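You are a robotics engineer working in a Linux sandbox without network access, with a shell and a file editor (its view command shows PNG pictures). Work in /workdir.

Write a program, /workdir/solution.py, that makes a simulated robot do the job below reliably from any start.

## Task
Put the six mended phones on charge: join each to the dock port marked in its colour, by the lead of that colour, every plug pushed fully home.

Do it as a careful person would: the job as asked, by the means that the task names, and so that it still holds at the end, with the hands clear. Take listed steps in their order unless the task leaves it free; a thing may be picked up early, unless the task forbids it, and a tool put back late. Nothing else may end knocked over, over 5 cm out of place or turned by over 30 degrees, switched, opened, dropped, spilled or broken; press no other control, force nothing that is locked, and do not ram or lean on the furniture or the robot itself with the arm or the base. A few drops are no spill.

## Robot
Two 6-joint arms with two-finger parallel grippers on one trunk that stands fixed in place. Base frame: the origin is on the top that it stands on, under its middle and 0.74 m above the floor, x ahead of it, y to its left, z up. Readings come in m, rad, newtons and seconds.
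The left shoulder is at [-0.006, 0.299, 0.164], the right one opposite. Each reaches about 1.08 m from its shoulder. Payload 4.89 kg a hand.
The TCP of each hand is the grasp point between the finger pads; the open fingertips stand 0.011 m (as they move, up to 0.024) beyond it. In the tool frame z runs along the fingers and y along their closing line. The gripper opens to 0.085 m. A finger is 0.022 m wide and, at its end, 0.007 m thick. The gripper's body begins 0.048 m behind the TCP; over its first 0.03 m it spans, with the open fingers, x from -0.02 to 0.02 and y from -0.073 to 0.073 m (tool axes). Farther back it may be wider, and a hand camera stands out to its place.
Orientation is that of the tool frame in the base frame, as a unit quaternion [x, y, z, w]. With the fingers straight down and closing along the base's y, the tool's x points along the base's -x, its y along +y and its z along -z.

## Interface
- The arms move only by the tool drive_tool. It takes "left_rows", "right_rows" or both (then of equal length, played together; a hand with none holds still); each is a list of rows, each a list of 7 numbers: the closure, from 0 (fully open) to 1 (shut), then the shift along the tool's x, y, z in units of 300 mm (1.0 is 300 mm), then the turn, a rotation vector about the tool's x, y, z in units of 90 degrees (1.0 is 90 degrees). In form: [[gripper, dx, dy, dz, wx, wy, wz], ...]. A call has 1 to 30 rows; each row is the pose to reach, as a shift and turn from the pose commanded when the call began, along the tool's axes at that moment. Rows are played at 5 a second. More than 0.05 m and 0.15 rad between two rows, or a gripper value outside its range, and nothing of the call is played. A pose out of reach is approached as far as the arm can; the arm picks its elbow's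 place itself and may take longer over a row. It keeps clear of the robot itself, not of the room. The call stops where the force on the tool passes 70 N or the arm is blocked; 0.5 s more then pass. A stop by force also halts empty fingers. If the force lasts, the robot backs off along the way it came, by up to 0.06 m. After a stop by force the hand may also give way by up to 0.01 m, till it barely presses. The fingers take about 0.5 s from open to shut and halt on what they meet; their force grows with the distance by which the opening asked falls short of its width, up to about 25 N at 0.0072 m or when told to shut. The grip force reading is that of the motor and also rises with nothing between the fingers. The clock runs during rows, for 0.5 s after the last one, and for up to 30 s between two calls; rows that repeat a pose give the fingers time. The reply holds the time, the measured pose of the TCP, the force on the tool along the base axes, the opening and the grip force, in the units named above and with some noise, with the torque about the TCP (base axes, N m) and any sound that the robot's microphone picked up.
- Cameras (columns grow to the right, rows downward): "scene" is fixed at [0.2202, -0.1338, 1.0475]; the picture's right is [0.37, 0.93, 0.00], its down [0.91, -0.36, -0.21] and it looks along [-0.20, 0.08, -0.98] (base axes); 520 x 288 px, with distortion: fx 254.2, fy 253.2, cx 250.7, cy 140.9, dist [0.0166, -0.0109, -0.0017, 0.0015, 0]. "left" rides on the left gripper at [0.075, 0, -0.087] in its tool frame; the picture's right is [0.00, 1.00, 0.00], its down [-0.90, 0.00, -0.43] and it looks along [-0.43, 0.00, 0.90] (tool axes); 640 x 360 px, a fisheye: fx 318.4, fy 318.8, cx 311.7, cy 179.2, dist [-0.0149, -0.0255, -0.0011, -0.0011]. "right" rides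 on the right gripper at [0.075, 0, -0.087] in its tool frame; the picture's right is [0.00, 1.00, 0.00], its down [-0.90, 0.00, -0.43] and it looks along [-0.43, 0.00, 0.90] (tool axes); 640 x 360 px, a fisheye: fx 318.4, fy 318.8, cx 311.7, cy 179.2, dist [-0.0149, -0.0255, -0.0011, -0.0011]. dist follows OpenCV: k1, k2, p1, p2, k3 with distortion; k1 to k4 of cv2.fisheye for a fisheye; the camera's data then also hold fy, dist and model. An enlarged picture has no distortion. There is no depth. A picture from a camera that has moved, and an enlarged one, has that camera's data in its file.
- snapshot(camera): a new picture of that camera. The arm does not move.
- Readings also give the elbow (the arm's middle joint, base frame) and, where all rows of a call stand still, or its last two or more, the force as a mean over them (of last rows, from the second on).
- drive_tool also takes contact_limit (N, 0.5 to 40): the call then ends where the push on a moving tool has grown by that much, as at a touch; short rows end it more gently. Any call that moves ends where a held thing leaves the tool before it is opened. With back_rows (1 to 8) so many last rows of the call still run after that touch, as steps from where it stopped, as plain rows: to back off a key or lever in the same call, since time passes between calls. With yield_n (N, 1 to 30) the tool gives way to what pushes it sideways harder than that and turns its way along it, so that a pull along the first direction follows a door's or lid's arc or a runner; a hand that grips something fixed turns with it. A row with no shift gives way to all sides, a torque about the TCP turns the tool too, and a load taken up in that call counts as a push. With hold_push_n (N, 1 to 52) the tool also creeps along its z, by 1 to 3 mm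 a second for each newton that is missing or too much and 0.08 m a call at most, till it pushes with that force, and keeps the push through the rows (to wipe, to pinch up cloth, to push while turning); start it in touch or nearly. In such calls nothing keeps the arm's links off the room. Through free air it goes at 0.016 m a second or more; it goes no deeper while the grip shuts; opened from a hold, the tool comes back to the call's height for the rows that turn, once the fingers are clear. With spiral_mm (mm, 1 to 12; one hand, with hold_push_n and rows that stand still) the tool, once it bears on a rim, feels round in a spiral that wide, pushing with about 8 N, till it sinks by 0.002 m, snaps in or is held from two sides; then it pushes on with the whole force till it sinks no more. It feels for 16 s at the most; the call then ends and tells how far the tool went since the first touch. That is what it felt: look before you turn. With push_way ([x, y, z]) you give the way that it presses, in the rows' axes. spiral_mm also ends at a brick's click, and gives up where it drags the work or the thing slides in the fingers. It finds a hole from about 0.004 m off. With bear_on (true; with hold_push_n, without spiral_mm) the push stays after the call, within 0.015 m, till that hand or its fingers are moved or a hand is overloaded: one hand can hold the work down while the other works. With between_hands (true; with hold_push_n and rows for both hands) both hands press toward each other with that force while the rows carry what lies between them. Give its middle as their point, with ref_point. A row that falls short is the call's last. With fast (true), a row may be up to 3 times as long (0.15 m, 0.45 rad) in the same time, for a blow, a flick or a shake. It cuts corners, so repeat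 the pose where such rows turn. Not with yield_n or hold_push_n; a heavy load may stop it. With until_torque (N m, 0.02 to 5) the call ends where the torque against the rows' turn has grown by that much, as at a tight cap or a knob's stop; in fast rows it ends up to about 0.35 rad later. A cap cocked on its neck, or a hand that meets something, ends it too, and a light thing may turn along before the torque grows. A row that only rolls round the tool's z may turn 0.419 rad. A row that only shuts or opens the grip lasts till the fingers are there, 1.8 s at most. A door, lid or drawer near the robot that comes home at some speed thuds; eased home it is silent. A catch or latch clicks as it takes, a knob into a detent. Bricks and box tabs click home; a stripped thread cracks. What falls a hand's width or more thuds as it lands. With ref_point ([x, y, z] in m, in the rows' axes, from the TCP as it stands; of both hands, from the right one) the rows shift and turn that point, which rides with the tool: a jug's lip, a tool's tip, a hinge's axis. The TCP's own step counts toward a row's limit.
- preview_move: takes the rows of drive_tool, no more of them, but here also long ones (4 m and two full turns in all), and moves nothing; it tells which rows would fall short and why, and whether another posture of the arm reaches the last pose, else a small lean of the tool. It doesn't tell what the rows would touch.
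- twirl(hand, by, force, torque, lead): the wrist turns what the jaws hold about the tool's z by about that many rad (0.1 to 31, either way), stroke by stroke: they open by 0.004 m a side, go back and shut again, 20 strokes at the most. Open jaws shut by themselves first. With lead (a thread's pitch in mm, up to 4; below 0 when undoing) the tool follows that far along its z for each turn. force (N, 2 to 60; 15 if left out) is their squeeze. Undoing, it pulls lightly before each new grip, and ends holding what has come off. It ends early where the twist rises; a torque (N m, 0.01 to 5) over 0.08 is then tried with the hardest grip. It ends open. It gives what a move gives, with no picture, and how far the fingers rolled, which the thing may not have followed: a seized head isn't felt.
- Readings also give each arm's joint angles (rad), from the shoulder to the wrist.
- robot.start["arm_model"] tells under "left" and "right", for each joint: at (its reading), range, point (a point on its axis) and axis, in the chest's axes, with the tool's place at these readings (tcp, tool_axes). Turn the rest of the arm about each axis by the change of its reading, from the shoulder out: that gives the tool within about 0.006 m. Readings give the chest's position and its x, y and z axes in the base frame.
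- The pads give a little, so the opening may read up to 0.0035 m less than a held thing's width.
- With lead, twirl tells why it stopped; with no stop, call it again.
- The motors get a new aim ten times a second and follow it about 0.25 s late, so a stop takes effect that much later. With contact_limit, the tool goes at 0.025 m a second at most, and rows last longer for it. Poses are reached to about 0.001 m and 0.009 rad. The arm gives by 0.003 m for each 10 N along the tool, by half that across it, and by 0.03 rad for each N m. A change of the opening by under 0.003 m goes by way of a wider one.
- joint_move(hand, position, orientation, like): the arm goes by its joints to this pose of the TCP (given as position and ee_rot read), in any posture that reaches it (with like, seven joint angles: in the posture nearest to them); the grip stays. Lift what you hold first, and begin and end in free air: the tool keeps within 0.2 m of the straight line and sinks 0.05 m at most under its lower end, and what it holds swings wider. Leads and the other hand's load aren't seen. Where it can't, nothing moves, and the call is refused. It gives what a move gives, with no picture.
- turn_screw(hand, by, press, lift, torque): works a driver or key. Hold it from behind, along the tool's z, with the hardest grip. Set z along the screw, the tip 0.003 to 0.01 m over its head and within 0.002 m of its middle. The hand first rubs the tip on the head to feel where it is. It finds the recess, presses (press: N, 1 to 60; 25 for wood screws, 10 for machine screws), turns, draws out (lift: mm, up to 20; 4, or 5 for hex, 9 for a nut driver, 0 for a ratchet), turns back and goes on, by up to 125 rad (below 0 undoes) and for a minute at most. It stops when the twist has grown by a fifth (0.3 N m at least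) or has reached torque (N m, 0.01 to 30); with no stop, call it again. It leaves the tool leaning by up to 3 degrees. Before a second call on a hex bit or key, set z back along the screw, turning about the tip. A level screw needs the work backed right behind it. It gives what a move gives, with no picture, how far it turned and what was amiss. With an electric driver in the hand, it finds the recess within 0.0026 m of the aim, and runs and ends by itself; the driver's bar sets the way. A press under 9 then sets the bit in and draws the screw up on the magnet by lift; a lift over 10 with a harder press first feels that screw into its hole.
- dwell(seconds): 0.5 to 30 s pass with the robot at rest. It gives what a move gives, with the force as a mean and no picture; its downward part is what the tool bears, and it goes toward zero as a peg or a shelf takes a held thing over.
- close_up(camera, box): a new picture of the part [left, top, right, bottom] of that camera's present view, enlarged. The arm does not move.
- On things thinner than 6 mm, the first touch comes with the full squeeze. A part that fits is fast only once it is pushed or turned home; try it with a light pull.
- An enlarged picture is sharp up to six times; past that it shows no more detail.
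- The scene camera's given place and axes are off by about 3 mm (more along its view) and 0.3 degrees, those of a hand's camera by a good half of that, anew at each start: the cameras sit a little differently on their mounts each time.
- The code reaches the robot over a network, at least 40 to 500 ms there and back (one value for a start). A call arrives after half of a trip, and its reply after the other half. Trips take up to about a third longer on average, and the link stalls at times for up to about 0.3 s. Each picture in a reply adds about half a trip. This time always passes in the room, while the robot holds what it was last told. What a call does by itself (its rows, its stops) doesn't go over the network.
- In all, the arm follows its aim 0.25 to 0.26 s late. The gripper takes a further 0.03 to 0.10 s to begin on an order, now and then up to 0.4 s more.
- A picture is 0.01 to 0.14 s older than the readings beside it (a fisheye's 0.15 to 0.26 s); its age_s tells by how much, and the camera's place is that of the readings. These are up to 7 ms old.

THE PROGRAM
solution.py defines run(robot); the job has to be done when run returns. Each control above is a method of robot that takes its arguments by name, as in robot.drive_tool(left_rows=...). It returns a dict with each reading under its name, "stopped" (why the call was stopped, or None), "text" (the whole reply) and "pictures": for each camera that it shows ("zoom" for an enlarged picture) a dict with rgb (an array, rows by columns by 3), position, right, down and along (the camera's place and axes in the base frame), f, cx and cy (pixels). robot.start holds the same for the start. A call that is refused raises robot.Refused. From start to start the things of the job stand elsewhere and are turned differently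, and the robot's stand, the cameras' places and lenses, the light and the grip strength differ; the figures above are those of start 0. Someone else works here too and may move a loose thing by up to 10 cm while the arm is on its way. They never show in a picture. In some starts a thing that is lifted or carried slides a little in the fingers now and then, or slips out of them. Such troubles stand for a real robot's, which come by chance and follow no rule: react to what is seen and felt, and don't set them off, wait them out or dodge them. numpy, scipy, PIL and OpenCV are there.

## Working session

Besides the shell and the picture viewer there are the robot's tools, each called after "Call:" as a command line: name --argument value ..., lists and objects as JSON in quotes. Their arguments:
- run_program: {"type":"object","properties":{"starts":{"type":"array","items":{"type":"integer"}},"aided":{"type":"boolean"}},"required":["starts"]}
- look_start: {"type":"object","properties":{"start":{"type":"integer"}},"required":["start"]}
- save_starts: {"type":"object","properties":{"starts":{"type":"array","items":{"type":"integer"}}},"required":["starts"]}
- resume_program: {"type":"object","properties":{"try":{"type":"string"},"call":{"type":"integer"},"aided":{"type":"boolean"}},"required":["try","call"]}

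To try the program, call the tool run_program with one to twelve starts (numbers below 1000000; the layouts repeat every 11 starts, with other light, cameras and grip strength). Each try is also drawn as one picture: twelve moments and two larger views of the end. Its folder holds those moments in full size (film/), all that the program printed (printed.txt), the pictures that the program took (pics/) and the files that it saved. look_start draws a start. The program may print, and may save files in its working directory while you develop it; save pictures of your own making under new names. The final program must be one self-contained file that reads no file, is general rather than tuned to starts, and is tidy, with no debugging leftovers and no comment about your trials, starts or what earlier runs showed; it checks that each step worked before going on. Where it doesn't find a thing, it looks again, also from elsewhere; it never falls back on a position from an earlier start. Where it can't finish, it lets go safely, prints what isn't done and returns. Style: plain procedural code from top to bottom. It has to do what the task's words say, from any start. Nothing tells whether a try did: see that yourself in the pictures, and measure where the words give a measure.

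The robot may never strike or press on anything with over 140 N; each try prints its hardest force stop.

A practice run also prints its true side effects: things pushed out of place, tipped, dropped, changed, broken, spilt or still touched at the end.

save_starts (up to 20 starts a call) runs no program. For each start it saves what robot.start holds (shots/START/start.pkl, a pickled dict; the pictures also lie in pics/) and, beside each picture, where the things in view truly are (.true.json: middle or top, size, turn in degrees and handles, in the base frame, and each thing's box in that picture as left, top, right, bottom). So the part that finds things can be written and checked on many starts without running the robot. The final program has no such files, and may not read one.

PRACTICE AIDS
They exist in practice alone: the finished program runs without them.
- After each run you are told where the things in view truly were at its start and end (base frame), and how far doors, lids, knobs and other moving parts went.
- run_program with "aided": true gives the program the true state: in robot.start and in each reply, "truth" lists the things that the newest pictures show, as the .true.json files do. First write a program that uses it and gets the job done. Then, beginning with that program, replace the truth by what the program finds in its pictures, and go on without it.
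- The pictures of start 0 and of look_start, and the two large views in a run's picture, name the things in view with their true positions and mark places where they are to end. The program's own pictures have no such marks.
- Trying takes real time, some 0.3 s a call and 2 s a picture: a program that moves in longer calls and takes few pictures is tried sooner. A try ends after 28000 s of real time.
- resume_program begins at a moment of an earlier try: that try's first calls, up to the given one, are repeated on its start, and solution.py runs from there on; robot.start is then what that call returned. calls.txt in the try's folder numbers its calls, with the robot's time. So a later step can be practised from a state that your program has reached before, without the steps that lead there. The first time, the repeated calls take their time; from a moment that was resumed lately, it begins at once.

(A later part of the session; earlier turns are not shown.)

```bash
cd /workdir && ls && cat build.sh && wc -l src/* && cat src/head.py src/const.py src/motion.py
```

```text
__pycache__
build.sh
cam.py
dev.py
exp1.py
exp2.py
exp3.py
fl.py
held.pkl
kin.py
lg.sh
lib0.py
lib1.py
lib2.py
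mk_held.py
mounts.pkl
pics
raw.sh
runs
shots
solution.py
src
src_018
src_023
st1.py
st2.py
st3.py
start0
sv.py
t1.py
t10.py
t11.py
t12.py
t13.py
t2.py
t3.py
t4.py
t5.py
t6.py
t7.py
t8.py
t9.py
t_cal.py
v
#!/bin/bash
cd /workdir; cat src/{head,const,motion,camera,dock,skills,plan}.py > solution.py
if [ "$1" = final ]; then grep -v '#D$' solution.py > s.tmp; mv s.tmp solution.py; fi
python -m py_compile solution.py && (python -m pyflakes solution.py 2>/dev/null; wc -l solution.py)
  265 src/camera.py
   24 src/const.py
  144 src/dock.py
   11 src/head.py
  139 src/motion.py
  284 src/plan.py
  396 src/skills.py
 1263 total
from itertools import product

import numpy as np
import cv2
from scipy import ndimage
from scipy.optimize import least_squares
from scipy.spatial.transform import Rotation
import time, pickle  #D
np.set_printoptions(precision=4, suppress=True, linewidth=200)  #D
def log(*a): open("log.txt", "a").write(" ".join(str(x) for x in a) + "\n")  #D

UP = np.array([0.0, 0.0, 1.0])
DOWN = np.diag([-1.0, 1.0, -1.0])
SIDE = {"left": 1, "right": -1}
OTHER = {"left": "right", "right": "left", "large": "small", "small": "large"}

# Hue (degrees) and saturation of each colour once the bench is balanced to grey.
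COLOURS = {"red": (2, 1.05), "yellow": (47, 0.85), "green": (126, 0.45), "blue": (221, 0.68),
           "purple": (269, 0.45), "white": None}

# Length, width and height of a plug's body and metal tip, the size of its port's outline, and how far the
# body must stick out ahead of the TCP for the gripper to stay clear of the dock or the phone.
PLUGS = {"large": {"body": (0.0236, 0.0158, 0.009), "tip": (0.009, 0.012, 0.0045), "rim": (0.0138, 0.0063), "ahead": 0.0175},
         "small": {"body": (0.0217, 0.0118, 0.007), "tip": (0.0065, 0.0083, 0.0026), "rim": (0.0095, 0.0037), "ahead": 0.015}}
PORT_HEIGHT = {"large": 0.03, "small": 0.07}
RIM_BAND = 0.0006
LABEL_HEIGHT = 0.052
PHONE_TOP = 0.075
PLAN_HEIGHT = 0.005
FINGERTIPS = 0.0238
SAFE_HEIGHT = 0.118
HANG_BACK, HANG_DOWN = 0.078, 0.293
NO_CLUTTER = (np.zeros((0, 3)), 0)

JOB = {}


def turn(yaw=0.0, pitch=0.0, roll=0.0):
    return Rotation.from_euler("ZYX", [yaw, pitch, roll]).as_matrix()


def pose(place, yaw=0.0, pitch=0.0, roll=0.0):
    """A hand pose: the TCP's place and how it is turned from fingers down, camera behind."""
    return np.array([*place, yaw, pitch, roll], float)


def wrap(angle):
    return (angle + np.pi) % (2 * np.pi) - np.pi


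def measured(hand):
    reply = JOB["reply"]
    return np.array(reply[hand + "_position"]), Rotation.from_quat(reply[hand + "_ee_rot"]).as_matrix()


def resync(hand):
    """Take the measured pose as the commanded one."""
    arm = JOB[hand]
    arm["place"], arm["axes"] = measured(hand)
    angles = Rotation.from_matrix(arm["axes"] @ DOWN).as_euler("ZYX")
    arm["pose"] = pose(arm["place"], *(arm["pose"][3:] + wrap(angles - arm["pose"][3:])))
    arm["trust"] = 1.0


def rows_to(hand, poses, closure):
    arm = JOB[hand]
    rows = []
    for step in poses:
        shift = arm["axes"].T @ (step[:3] - arm["place"])
        spin = Rotation.from_matrix(arm["axes"].T @ turn(*step[3:]) @ DOWN).as_rotvec()
        if rows and np.linalg.norm(spin - np.array(rows[-1][4:]) * np.pi / 2) > np.pi:
            spin = spin * (1 - 2 * np.pi / np.linalg.norm(spin))
        rows.append([closure, *(shift / 0.3).tolist(), *(spin / (np.pi / 2)).tolist()])
    return rows


def path(start, targets, speed):
    """Poses a row apart along straight lines through the targets, eased in and out."""
    knots = np.array([start, *targets])
    steps = np.diff(knots, axis=0)
    cost = np.maximum(np.linalg.norm(steps[:, :3], axis=1) * 5 / speed, np.abs(steps[:, 3:]).sum(axis=1) / 0.1)
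    at = np.r_[0, np.cumsum(cost + 1e-6)]
    count = int(np.ceil(at[-1])) + 2
    rate = np.minimum(np.minimum(np.arange(count), np.arange(count)[::-1]) * 0.4 + 0.3, 1)
    done = np.cumsum(rate) / rate.sum() * at[-1]
    return np.array([np.interp(done, at, column) for column in knots.T]).T


def take_in(reply):
    """Keep the newest readings, and note a plug heard to snap home or to pop out."""
    JOB["reply"] = reply
    for line in reply["text"].split("\n"):
        JOB["heard"] |= {sound for sound in ("snap", "pop") if line.startswith("heard") and sound in line}


def drive(hand, poses, opening=None, **options):
    """Play the poses and keep track of the commanded pose, which the rows are relative to."""
    arm = JOB[hand]
    if opening is not None:
        arm["closure"] = float(np.clip(1 - opening / 0.085, 0, 1))
    for part in np.array_split(np.array(poses), (len(poses) + 29) // 30):
        start, goal = arm["place"], part[-1]
        t0 = time.time()  #D
        reply = JOB["robot"].drive_tool(**{hand + "_rows": rows_to(hand, part, arm["closure"])}, **options)
        take_in(reply)
        place, axes = measured(hand)
        arm["pose"], arm["place"], arm["axes"] = goal, goal[:3], turn(*goal[3:]) @ DOWN
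        miss = place - goal[:3]
        log("    %s %s %s err %s F %s w %.4f t %.1f real %.1f %s %s" % (hand[0], np.round(goal[:3], 4), np.round(np.degrees(goal[3:])), np.round(miss * 1000, 1), reply[hand + "_force"], reply[hand + "_width"], reply["t"], time.time() - t0, (reply["stopped"] or "")[:110], [l for l in reply["text"].split("\n") if l.startswith(("heard", "the "))] or ""))  #D
        if reply["stopped"] and "on the row's line" in reply["stopped"]:
            way = (goal[:3] - start) / np.linalg.norm(goal[:3] - start)
            arm["place"] = start + way * ((place - start) @ way)
            arm["pose"] = pose(arm["place"], *goal[3:])
            return False
        if reply["stopped"] or np.linalg.norm(miss) > 0.01 or "hold_push_n" in options:
            resync(hand)
            return False
        if np.linalg.norm(reply[hand + "_force"]) < 2.5:
            arm["trust"] = 1 + 1 / (1 / arm["trust"] + (np.linalg.norm(goal[:3] - start) / 0.2) ** 2 + 0.02)
            arm["place"] = goal[:3] + miss / arm["trust"]
            tilt = Rotation.from_matrix(axes @ arm["axes"].T).as_rotvec()
            arm["axes"] = Rotation.from_rotvec(0.4 * tilt).as_matrix() @ arm["axes"]
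    return True


def move(hand, *targets, speed=0.2, opening=None):
    return drive(hand, [*path(JOB[hand]["pose"], targets, speed), targets[-1]], opening)


def reaches(hand, *targets):
    poses = path(JOB[hand]["pose"], targets, 0.2)
    poses = poses[np.linspace(0, len(poses) - 1, min(len(poses), 24)).round().astype(int)]
    text = JOB["robot"].preview_move(**{hand + "_rows": rows_to(hand, poses, JOB[hand]["closure"])})["text"]
    log("    preview", text[:300].replace("\n", " | "))  #D
    return "would fall short" not in text


def swing_path(hand):
    """From over the bench round the arm's own foot to a rest beside it, well above everything."""
    side = SIDE[hand]
    foot = JOB[hand]["foot"]
    angles = np.linspace(-0.7, 2.6, 14)
    radii, heights = np.interp(angles, [0.7, 2.6], [0.3, 0.39]), np.interp(angles, [-0.7, 1.5], [0.36, 0.55])
    return [pose([*(foot + radius * np.array([np.cos(angle), side * np.sin(angle)])), height], side * max(angle - 0.5, 0))
            for angle, radius, height in zip(angles, radii, heights)]


def park(hand):
    now = JOB[hand]["pose"]
    move(hand, pose([now[0], now[1], max(now[2], 0.25)], *now[3:]), *swing_path(hand), speed=0.22)


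def take_over(hand):
    """Only one arm at a time fits over the bench: park the other and bring this one out."""
    if JOB["out"] != hand:
        park(JOB["out"])
        move(hand, *swing_path(hand)[::-1], speed=0.22)
        JOB["out"] = hand


def travel(hand, goal, opening=None, detour=True):
    """Up, across and down: the fingertips never sweep low over the phones or the leads."""
    now = JOB[hand]["pose"]
    top = max(now[2], goal[2], SAFE_HEIGHT)
    if min(now[2], goal[2]) >= SAFE_HEIGHT - 0.003:
        route = [goal]
    else:
        route = [pose([now[0], now[1], max(now[2], SAFE_HEIGHT)], *now[3:]), pose([*goal[:2], max(goal[2], SAFE_HEIGHT)], *goal[3:]), goal]
    if not reaches(hand, *route):
        out = [pose([max(step[0], 0.2), step[1] * 0.8, max(top, 0.2)], *step[3:]) for step in (now, goal)]
        route = [pose([now[0], now[1], top], *now[3:]), *out, pose([*goal[:2], top], *goal[3:]), goal]
        if not detour or not reaches(hand, *route):
            return False
    return move(hand, *route, opening=opening)
```

```bash
cd /workdir && cat src/camera.py src/dock.py
```

```text
def mounted(view, mount):
    """The view with its camera put right by a shift and a turn in the tool frame."""
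    spin = view["tool"] @ Rotation.from_rotvec(mount[3:]).as_matrix() @ view["tool"].T
    axes = np.array([view["right"], view["down"], view["along"]]) @ spin.T
    return dict(view, eye=np.array(view["position"]) + view["tool"] @ mount[:3], axes=axes)


def project(view, points):
    local = (np.asarray(points, float) - view["eye"]) @ view["axes"].T
    flat, depth = local[..., :2], local[..., 2:]
    if view.get("model") == "fisheye":
        radius = np.linalg.norm(flat, axis=-1, keepdims=True) + 1e-12
        angle = np.minimum(np.arctan2(radius, depth), 1.3)
        flat = flat / radius * angle * np.polyval([*view["dist"][::-1], 1], angle ** 2)
    else:
        flat = flat / np.maximum(depth, 1e-3)
    return flat * [view["f"], view.get("fy", view["f"])] + [view["cx"], view["cy"]]


def sample(image, pixels):
    pixels = pixels.astype(np.float32)
    return cv2.remap(image, pixels[..., 0], pixels[..., 1], cv2.INTER_LINEAR, borderMode=cv2.BORDER_REPLICATE)


def grid(corner, row_step, column_step, shape):
    rows, columns = np.indices(shape)
    return corner + rows[..., None] * row_step + columns[..., None] * column_step


def ramp(value, low, high):
    return np.clip((value - low) / (high - low), 0, 1)


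def take(hand, point=None, half=50):
    """A picture from the hand: the whole view, or the part round a point enlarged."""
    arm = JOB[hand]
    place, axes = measured(hand)
    if point is None:
        picture = JOB["robot"].snapshot(camera=hand)["pictures"][hand]
    else:
        middle = project(arm["lens"], axes.T @ (point - place))
        middle = np.clip(middle, half, np.array(arm["lens"]["rgb"].shape[1::-1]) - half).round().astype(int)
        box = [*(middle - half).tolist(), *(middle + half).tolist()]
        reply = JOB["robot"].close_up(camera=hand, box=box)
        picture = reply["pictures"]["zoom"]
        if reply.get("truth"): JOB["truth"] = reply["truth"]  #D
    view = mounted(dict(picture, tool=axes, tcp=place), arm["mount"])
    view["balanced"] = (view["rgb"] / arm["cast"]).astype(np.float32)
    JOB["count"] = JOB.get("count", 0) + 1; log("    view", JOB["count"]); pickle.dump(dict({k: v for k, v in view.items() if k not in ("balanced", "rgb")}, png=cv2.imencode(".jpg", view["rgb"][..., ::-1], [1, 97])[1], cast=arm["cast"], truth=JOB.get("truth"), hand=hand), open("v%03d.pkl" % JOB["count"], "wb"))  #D
    return view


def colourness(rgb, colour):
    """About 1 on things of that colour and 0 elsewhere; for white, a log brightness."""
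    light = rgb.mean(axis=-1) + 4
    a, b = rgb[..., 0] - (rgb[..., 1] + rgb[..., 2]) / 2, (rgb[..., 1] - rgb[..., 2]) * 0.866
    if colour == "white":
        return ((np.log(light) - 3 * np.maximum(np.hypot(a, b) / light - 0.12, 0)) / 0.3).astype(np.float32)
    hue, saturation = np.radians(COLOURS[colour][0]), COLOURS[colour][1]
    value = a * np.cos(hue) + b * np.sin(hue) - np.abs(b * np.cos(hue) - a * np.sin(hue))
    return np.clip(value / light / saturation, 0, 1).astype(np.float32)


def colour_masks(rgb, step):
    """Where each colour lies in a plan view with pixels of that size."""
    rgb = cv2.GaussianBlur(rgb, (0, 0), 0.0005 / step)
    masks = {colour: colourness(rgb, colour) > 0.4 for colour in COLOURS if colour != "white"}
    light = rgb.mean(axis=-1)
    bare = ~ndimage.binary_dilation(np.any(list(masks.values()), axis=0), iterations=int(0.003 / step))
    bare &= light > 0.6 * np.median(light)
    bench = cv2.medianBlur(np.where(bare, light, np.median(light)).clip(0, 255).astype(np.uint8), int(0.022 / step) * 2 + 1)
    masks["white"] = colourness(rgb, "white") > np.log(1.17 * bench + 4) / 0.3
    return masks


def rim_corners(view, guess, kind, span):
    """Find a port near the guess: how well it matches, and the corners of its outline in the picture.

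    A dock port shows as a bright rim on the dark face, a phone's port as a dark slot in a lighter rim."""
    step, across = 0.0001, JOB["across"]
    size = np.array(PLUGS[kind]["rim"]) / step
    shape = (2 * span / step + size[::-1] + 20).astype(int)
    corner = guess - (UP * shape[0] + across * shape[1]) * step / 2
    face = sample(view["balanced"], project(view, grid(corner, UP * step, across * step, shape)))
    grey = ndimage.gaussian_filter(face.min(axis=2) if kind == "large" else face.mean(axis=2), 0.7)
    band = RIM_BAND / step
    flanks = {-band / 2: 1, band / 2: -1} if kind == "large" else {0: 1}
    best = (-1.0,)
    for scale in np.arange(0.9, 1.11, 0.025):
        half = size * scale / 2
        reach = (half + (band / 2 + 5 if kind == "large" else band)).astype(int)
        columns, rows = (np.abs(np.arange(-r, r + 1)) for r in reach)
        shape = sum(-rise * np.outer(ramp(half[1] + at - rows, -0.5, 0.5), ramp(half[0] + at - columns, -0.5, 0.5))
                    for at, rise in flanks.items())
        _, match, _, spot = cv2.minMaxLoc(cv2.matchTemplate(grey, shape.astype(np.float32), cv2.TM_CCOEFF_NORMED))
        if match > best[0]:
            best = (match, spot + reach, half)
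    match, middle, half = best
    edges = np.zeros((2, 2))
    for axis in (0, 1):
        run = middle[1 - axis] + np.linspace(-1, 1, 31) * (half[1 - axis] - band - 1)
        for end, sign in enumerate((-1, 1)):
            for at, rise in flanks.items():
                line = middle[axis] + sign * (half[axis] + at + np.arange(-3, 3.01, 0.1))
                spots = np.broadcast_arrays(line[:, None], run[None])
                profile = ndimage.map_coordinates(grey, spots if axis else spots[::-1], order=3).mean(axis=1)
                edges[axis, end] += line[np.argmax(rise * np.gradient(profile))] / len(flanks)
    return match, project(view, [corner + (across * column + UP * row) * step for column in edges[0] for row in edges[1]])


def rim_model(middle, kind):
    width, height = PLUGS[kind]["rim"]
    return np.array([middle + JOB["across"] * a * width / 2 + UP * b * height / 2 for a in (-1, 1) for b in (-1, 1)])


def plug_parts(kind):
    """Points on a plug's body, strain relief and metal tip; the origin is the middle of the body's front."""
    body, tip = np.array(PLUGS[kind]["body"]), np.array(PLUGS[kind]["tip"])
    signs = np.array([[a, b, c] for a in (-1, 1) for b in (-1, 1) for c in (-1, 1)])
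    ball = np.array([[a, b, c] for a in (0, 0.4, 1) for b in (0, 0.4, 1) for c in (0, 0.4, 1) if max(a, b, c) == 1])
    ball = ball / np.linalg.norm(ball, axis=1, keepdims=True) * 0.0013
    circle = np.array([[0, np.cos(a), np.sin(a)] for a in np.arange(16) * np.pi / 8])
    return ((signs[:, None] * (body / 2 - 0.0013 + ball)).reshape(-1, 3) - [body[0] / 2, 0, 0],
            np.r_[circle * 0.00265 - [body[0], 0, 0], circle * 0.0021 - [body[0] + 0.008, 0, 0]],
            signs * (tip - [0.0008, 0, 0]) / 2 + [tip[0] / 2 - 0.0004, 0, 0])


def outline(view, parts, place, axes):
    """A plug's outline from this view: its points in the plug's frame, their outward directions in the
    picture (pixels a metre) and the part that each belongs to."""
    scale = view["f"] / ((place - view["eye"]) @ view["axes"][2])
    hulls, rings = [], []
    for cloud in parts:
        pixels = project(view, place + cloud @ axes.T).astype(np.float32)
        order = cv2.convexHull(pixels, returnPoints=False).ravel()
        hulls.append(pixels[order])
        ring = np.c_[cloud, pixels][np.r_[order, order[0]]]
        arc = np.r_[0, np.cumsum(np.linalg.norm(np.diff(ring[:, 3:], axis=0), axis=1))]
        at = np.arange(0, arc[-1], 0.001 * scale)
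        ring = np.array([np.interp(at, arc, column) for column in ring.T]).T
        along = np.roll(ring[:, 3:], -1, axis=0) - np.roll(ring[:, 3:], 1, axis=0)
        rings.append(np.c_[ring, along[:, ::-1] * [1, -1] / np.linalg.norm(along, axis=1, keepdims=True) * scale])
    rows = []
    for part, ring in enumerate(rings):
        cover = hulls[1 if part == 0 else 0]
        seen = np.array([cv2.pointPolygonTest(cover, spot, True) < -0.0006 * scale for spot in ring[:, 3:5].tolist()])
        if part == 1:
            seen &= ring[:, 0] > parts[1][:, 0].min() + 0.0004
        rows.append(np.c_[ring[seen], np.full(seen.sum(), part)])
    rows = np.concatenate(rows)
    return rows[:, :3], rows[:, 5:7], rows[:, 7]


def edge_maps(view, colour, place, blur):
    scale = view["f"] / ((place - view["eye"]) @ view["axes"][2])
    maps = colourness(view["balanced"], colour), np.log(view["balanced"].mean(axis=-1) + 8) / 0.3
    return [cv2.GaussianBlur(image, (0, 0), max(blur * scale, 0.7)) for image in maps]


def outline_fit(view, maps, colour, shape, places, axes, reach):
    """For each pose of a plug, from 0 to 1, how well its outline lies on the edges in the picture."""
    points, outward, part = shape
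    pixels = project(view, places[:, None] + points @ np.swapaxes(axes, -1, -2))
    tint, light = (sample(image, pixels - outward * reach) - sample(image, pixels + outward * reach) for image in maps)
    if colour == "white":
        tint = np.where((points[:, 0] > -0.001) & (part == 0), np.abs(tint), tint)
    return np.average(np.tanh(1.5 * np.where(part == 2, np.abs(light), tint)), axis=1, weights=np.where(part == 2, 0.3, 1))


def climb(fit, start, steps):
    """Search round the start for the best fit, in ever finer steps."""
    offsets = np.stack(np.meshgrid(*[np.arange(-2, 3) * step for step in steps]), axis=-1).reshape(-1, len(steps))
    for fineness in (1, 0.6, 0.35, 0.2, 0.1):
        trials = start + offsets * fineness
        scores = fit(trials)
        start = trials[np.argmax(scores)]
    return start, float(scores.max())


def fit_lying(view, colour, kind, middle, roll, floor, maps):
    """The best pose of a plug that lies flat or on its side with its body near this middle."""
    parts = plug_parts(kind)
    length, width, height = PLUGS[kind]["body"]
    middle = np.array([*middle[:2], floor + (width if roll else height) / 2])
    shifts = np.array([[along + length / 2, side, 0] for along in np.arange(-4, 5) * 0.0016 for side in (-0.0013, 0, 0.0013)])
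    rough = []
    for yaw in np.arange(24) * np.pi / 12:
        axes, places = turn(yaw, 0, roll), middle + shifts @ turn(yaw).T
        scores = outline_fit(view, maps[0], colour, outline(view, parts, places[13], axes), places, axes, 0.0016)
        rough.append((scores.max(), yaw, places[np.argmax(scores)] - axes[:, 0] * length / 2))
    first = max(rough)
    fits = []

    def poses(trials):
        axes = Rotation.from_euler("ZX", np.c_[trials[:, 2], np.full(len(trials), roll)]).as_matrix()
        return middle + trials * [1, 1, 0] + axes[:, :, 0] * length / 2, axes

    for _, yaw, middle in (first, max(other for other in rough if np.cos(other[1] - first[1]) < 0)):
        found = np.array([0, 0, yaw])
        for images, reach, steps in ((maps[0], 0.0012, (0.0007, 0.0007, 0.05)), (maps[1], 0.0007, (0.0003, 0.0003, 0.02))):
            shape = outline(view, parts, *(column[0] for column in poses(found[None])))
            found, score = climb(lambda trials: outline_fit(view, images, colour, shape, *poses(trials), reach), found, steps)
        fits.append({"kind": kind, "place": poses(found[None])[0][0], "yaw": wrap(found[2]), "roll": roll, "score": score})
    return max(fits, key=lambda fit: fit["score"])


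def plan_view(views, points):
    """The pictures laid on these points, each point taken from the view that has it nearest its middle."""
    pixels = [project(view, points) for view in views]
    off = np.array([np.abs(spots / view["rgb"].shape[1::-1] - 0.5).max(axis=-1) for view, spots in zip(views, pixels)])
    source = off.argmin(axis=0)
    rgb = np.choose(source[..., None], [sample(view["balanced"], spots) for view, spots in zip(views, pixels)])
    return rgb, np.where(off.min(axis=0) < 0.5, source, -1)


def find_plugs(views, source, points, mask, colour):
    """The plugs of one colour among the thick places of its mask in a plan view, by kind."""
    step = np.linalg.norm(points[1, 0] - points[0, 0])
    floor = points[0, 0, 2] - PLAN_HEIGHT
    mask = mask & (source >= 0)
    thick = ndimage.gaussian_filter(ndimage.distance_transform_edt(mask) * step, 0.002 / step)
    fits, maps = {kind: [None] for kind in PLUGS}, {}
    for _ in range(6 if colour == "white" else 4):
        cell = np.unravel_index(np.argmax(thick), thick.shape)
        if thick[cell] < 0.002:
            break
        thick[np.linalg.norm(points - points[cell], axis=-1) < 0.016] = 0
        view = views[source[cell]]
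        if source[cell] not in maps:
            maps[source[cell]] = [edge_maps(view, colour, points[cell], blur) for blur in (0.0006, 0.0003)]
        for roll in (0.0, np.pi / 2):
            for kind in PLUGS:
                fit = fit_lying(view, colour, kind, points[cell], roll, floor, maps[source[cell]])
                spine = fit["place"] - np.linspace(0.003, 0.019, 9)[:, None] * turn(fit["yaw"])[:, 0]
                cells = (spine - points[0, 0]) @ np.c_[points[1, 0] - points[0, 0], points[0, 1] - points[0, 0]] / step ** 2
                fit["score"] *= ndimage.map_coordinates(mask * 1.0, cells.T, order=1).mean() * (0.9 if roll else 1)
                fits[kind].append(fit)
            if max(fits[kind][-1]["score"] for kind in PLUGS) > 0.72:
                break
    log("      ", colour, {k: [(np.round(f["place"][:2], 3).tolist(), round(float(f["score"]), 2), round(f["roll"])) for f in v if f and f["score"] > 0.35] for k, v in fits.items()})  #D
    pairs = [(large, small) for large in fits["large"] for small in fits["small"]
             if not (large and small and np.linalg.norm(body_middle(large) - body_middle(small)) < 0.011)]
    pair = max(pairs, key=lambda pair: sum(fit["score"] if fit else 0.5 for fit in pair))
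    return {fit["kind"]: fit for fit in pair if fit}


def body_middle(plug):
    return plug["place"] - turn(plug["yaw"])[:, 0] * PLUGS[plug["kind"]]["body"][0] / 2


def fit_seated(view, colour, kind, port, axes):
    """How far a plug stands out of this port, and how well it matches the picture there. A phone may have shifted sideways."""
    parts = plug_parts(kind)
    levels = [(edge_maps(view, colour, port, blur), reach, step) for blur, reach, step in ((0.0005, 0.001, 0.0007), (0.0002, 0.0005, 0.0003))]
    fits = []
    for out, side in product((0, 0.004, 0.008), (0, -0.005, 0.005) if kind == "small" else (0,)):
        found = np.array([-out, side])
        for maps, reach, step in levels:
            shape = outline(view, parts, port + axes[:, :2] @ found, axes)
            shape = [column[shape[0][:, 0] < -0.005] for column in shape]
            found, score = climb(lambda trials: outline_fit(view, maps, colour, shape, port + trials @ axes.T[:2], axes, reach), found, (step, step))
        fits.append((score, -found[0]))
    return max(fits)[::-1]


def spot(depth, side, height):
    """A point in the dock's frame: behind its face, along it to the left, and above the bench."""
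    return JOB["face"] + JOB["inward"] * depth + JOB["across"] * side + UP * height


def in_dock_frame(points):
    return (np.asarray(points) - JOB["face"]) @ turn(JOB["yaw"])


def balance(hand, view):
    """Take the camera's colour cast from the grey bench."""
    bench = grid(np.array([0.1, -0.3, 0]), np.array([0.002, 0, 0]), np.array([0, 0.002, 0]), (40, 300))
    rgb = sample(view["rgb"], project(view, bench)).reshape(-1, 3) + 1.0
    JOB[hand]["cast"] = np.median(rgb / rgb.mean(axis=1, keepdims=True), axis=0)
    view["balanced"] = (view["rgb"] / JOB[hand]["cast"]).astype(np.float32)


def find_face(view):
    """The line of the dock's face, from the near ends of the coloured phones."""
    points = grid(np.array([0.08, -0.42, PHONE_TOP - 0.008]), np.array([0.001, 0, 0]), np.array([0, 0.001, 0]), (350, 840))
    rgb = plan_view([view], points)[0]
    ends = []
    for colour in [colour for colour in COLOURS if colour != "white"]:
        mask = cv2.morphologyEx((colourness(rgb, colour) > 0.5).astype(np.uint8), cv2.MORPH_OPEN, np.ones((15, 25)))
        count, labels, boxes, _ = cv2.connectedComponentsWithStats(mask)
        blobs = [n for n in range(1, count) if 50 < boxes[n, 2] < 115 and boxes[n, 4] > 1500]
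        if blobs:
            blob = labels == min(blobs, key=lambda n: boxes[n, 1])
            near = blob.any(axis=1).argmax()
            column = int(np.nonzero(blob[near:near + 30])[1].mean())
            ends.append(points[int(np.median(blob[:, column - 10:column + 11].argmax(axis=0))), column])
    if len(ends) < 4:
        return False
    ends = np.array(ends)
    slope = np.median([(a[0] - b[0]) / (a[1] - b[1]) for a in ends for b in ends if a[1] > b[1]])
    JOB["yaw"] = -np.arctan(slope)
    JOB["inward"], JOB["across"] = turn(JOB["yaw"]).T[:2]
    JOB["face"] = np.array([np.median(ends[:, 0] - slope * ends[:, 1]), 0, 0])
    return True


def colour_band(view, colour, corner, row_step, rows, width):
    """Where along the dock a patch of that colour and width stands out most, and by how much."""
    strip = sample(view["balanced"], project(view, grid(corner, row_step, JOB["across"] * 0.001, (rows, 760))))
    profile = np.percentile(np.log(strip.min(axis=2) + 20) if colour == "white" else colourness(strip, colour), 65, axis=0)
    beside = ndimage.minimum_filter1d(ndimage.uniform_filter1d(profile, 4), 12)
    beside = np.maximum(np.roll(beside, width // 2 + 7), np.roll(beside, -width // 2 - 7))
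    inside = ndimage.uniform_filter1d(profile, width)
    score = inside - (beside if colour == "white" else np.median(profile))
    return (np.argmax(score) - 380) * 0.001, float(score.max())


def find_ports(view):
    """Roughly where each colour's dock port (by its label) and phone port (by the phone) lie."""
    ports = {}
    for colour in COLOURS:
        label, marked = colour_band(view, colour, spot(0, -0.38, LABEL_HEIGHT - 0.009), UP * 0.001, 15, 36)
        phone, seen = colour_band(view, colour, spot(0.012, -0.38, PHONE_TOP - 0.003), JOB["inward"] * 0.001, 20, 74)
        log("  ports", colour, round(label, 3), round(marked, 2), round(phone, 3), round(seen, 2))  #D
        if min(marked, seen) < 0.15:
            return False
        ports[colour] = {"large": spot(0, label, PORT_HEIGHT["large"]), "small": spot(0, phone, PORT_HEIGHT["small"])}
    for kind in PLUGS:
        if np.diff(sorted(in_dock_frame(port[kind])[1] for port in ports.values())).min() < 0.05:
            return False
    sides = [in_dock_frame(port["small"])[1] for port in ports.values()]
    JOB["ports"], JOB["ends"] = ports, {"left": max(sides) + 0.07, "right": min(sides) - 0.1}
    return True


def survey_dock(hand):
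    """Balance the hand's camera and, the first time, find the dock and its ports."""
    for x, y, z, pitch in ((0.18, 0, 0.22, -0.14), (0.17, -0.04, 0.2, -0.2), (0.19, 0.04, 0.25, -0.1), (0.16, 0, 0.3, 0)):
        if travel(hand, pose([x, y, z], 0, pitch), opening=0.085):
            view = take(hand)
            balance(hand, view)
            if "ports" in JOB or find_face(view) and find_ports(view):
                return view
    return None


def sight_port(hand, port, kind, count, span):
    """Up to that many pictures of a port from different sides, each with the corners of its outline."""
    sightings = []
    for yaw, pitch, roll, back, height in ((0, -0.26, -0.42, 0.005, 0.1), (0, -0.26, 0.42, 0.005, 0.1), (0, -0.26, 0, 0.02, 0.17),
                                           (0.5, 0, 0, 0.025, 0.088), (-0.5, 0, 0, 0.025, 0.088)):
        angles = (JOB["yaw"] + yaw, pitch, roll)
        if len(sightings) < count and travel(hand, pose(port + turn(*angles) @ [-back, 0, height], *angles), opening=0.05, detour=not sightings):
            view = take(hand, port, 50 if span < 0.015 else 80)
            match, corners = rim_corners(view, port, kind, span)
            log("  rim", round(match, 2))  #D
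            if match > 0.65:
                sightings.append((view, corners))
    return sightings


def calibrate(hand):
    """Find how the camera really sits on the hand, from views of one dock port from several sides."""
    ports = sorted((port["large"] for port in JOB["ports"].values()), key=lambda port: abs(port[1] + 0.03 * SIDE[hand]))
    for port in ports[:3]:
        sightings = sight_port(hand, port, "large", 5, 0.012)
        if len(sightings) < 4:
            continue

        def misfit(x):
            errors = [(project(mounted(view, x[:6]), rim_model(x[6:], "large")) - corners).ravel() for view, corners in sightings]
            return np.r_[np.concatenate(errors) / 0.7, x[:3] / 0.003, x[3:6] / 0.004]

        fit = least_squares(misfit, np.r_[np.zeros(6), port], x_scale=0.001, loss="soft_l1", f_scale=2)
        log("  mount", hand, fit.x * 1000, np.std(fit.fun[:-6]) * 0.7)  #D
        if np.std(fit.fun[:-6]) < 4:
            JOB[hand]["mount"] = fit.x[:6]
            JOB["face"] = spot(in_dock_frame(fit.x[6:])[0], 0, 0)
            return True
    return False


def locate_port(hand, colour, kind):
    """Measure a port from two sides, and check the colour of its label or phone."""
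    guess = JOB["ports"][colour][kind]
    for count, span in ((2, 0.008), (3, 0.02)):
        sightings = sight_port(hand, guess, kind, count, span)
        if len(sightings) < 2:
            continue

        def misfit(x):
            errors = [(project(view, x[:3] + (rim_model(x[:3], kind) - x[:3]) * (1 + x[3])) - corners).ravel() for view, corners in sightings]
            return np.r_[np.concatenate(errors) / 0.7, x[3] / 0.01]

        fit = least_squares(misfit, np.r_[guess, 0], x_scale=0.001, loss="soft_l1", f_scale=2)
        port, view = fit.x[:3], sightings[0][0]
        mark = port + (UP * (LABEL_HEIGHT - PORT_HEIGHT["large"]) if kind == "large" else JOB["inward"] * 0.01 + UP * 0.005)
        patch = grid(mark - JOB["across"] * 0.012 - UP * 0.002, UP * 0.001, JOB["across"] * 0.001, (5, 25))
        patch = sample(view["balanced"], project(view, patch))
        tints = {name: np.percentile(colourness(patch, name), 65) for name in COLOURS if name != "white"}
        tints["white"] = 0.15
        log("  port", colour, kind, fit.x * 1000, round(float(np.std(fit.fun)) * 0.7, 2), max(tints, key=tints.get), np.round(list(tints.values()), 2))  #D
        if np.std(fit.fun) < 5 and abs(port[2] - PORT_HEIGHT[kind]) < 0.006 and max(tints, key=tints.get) == colour:
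            JOB["ports"][colour][kind] = port
            JOB["measured"].add((colour, kind))
            return True
    return False
```

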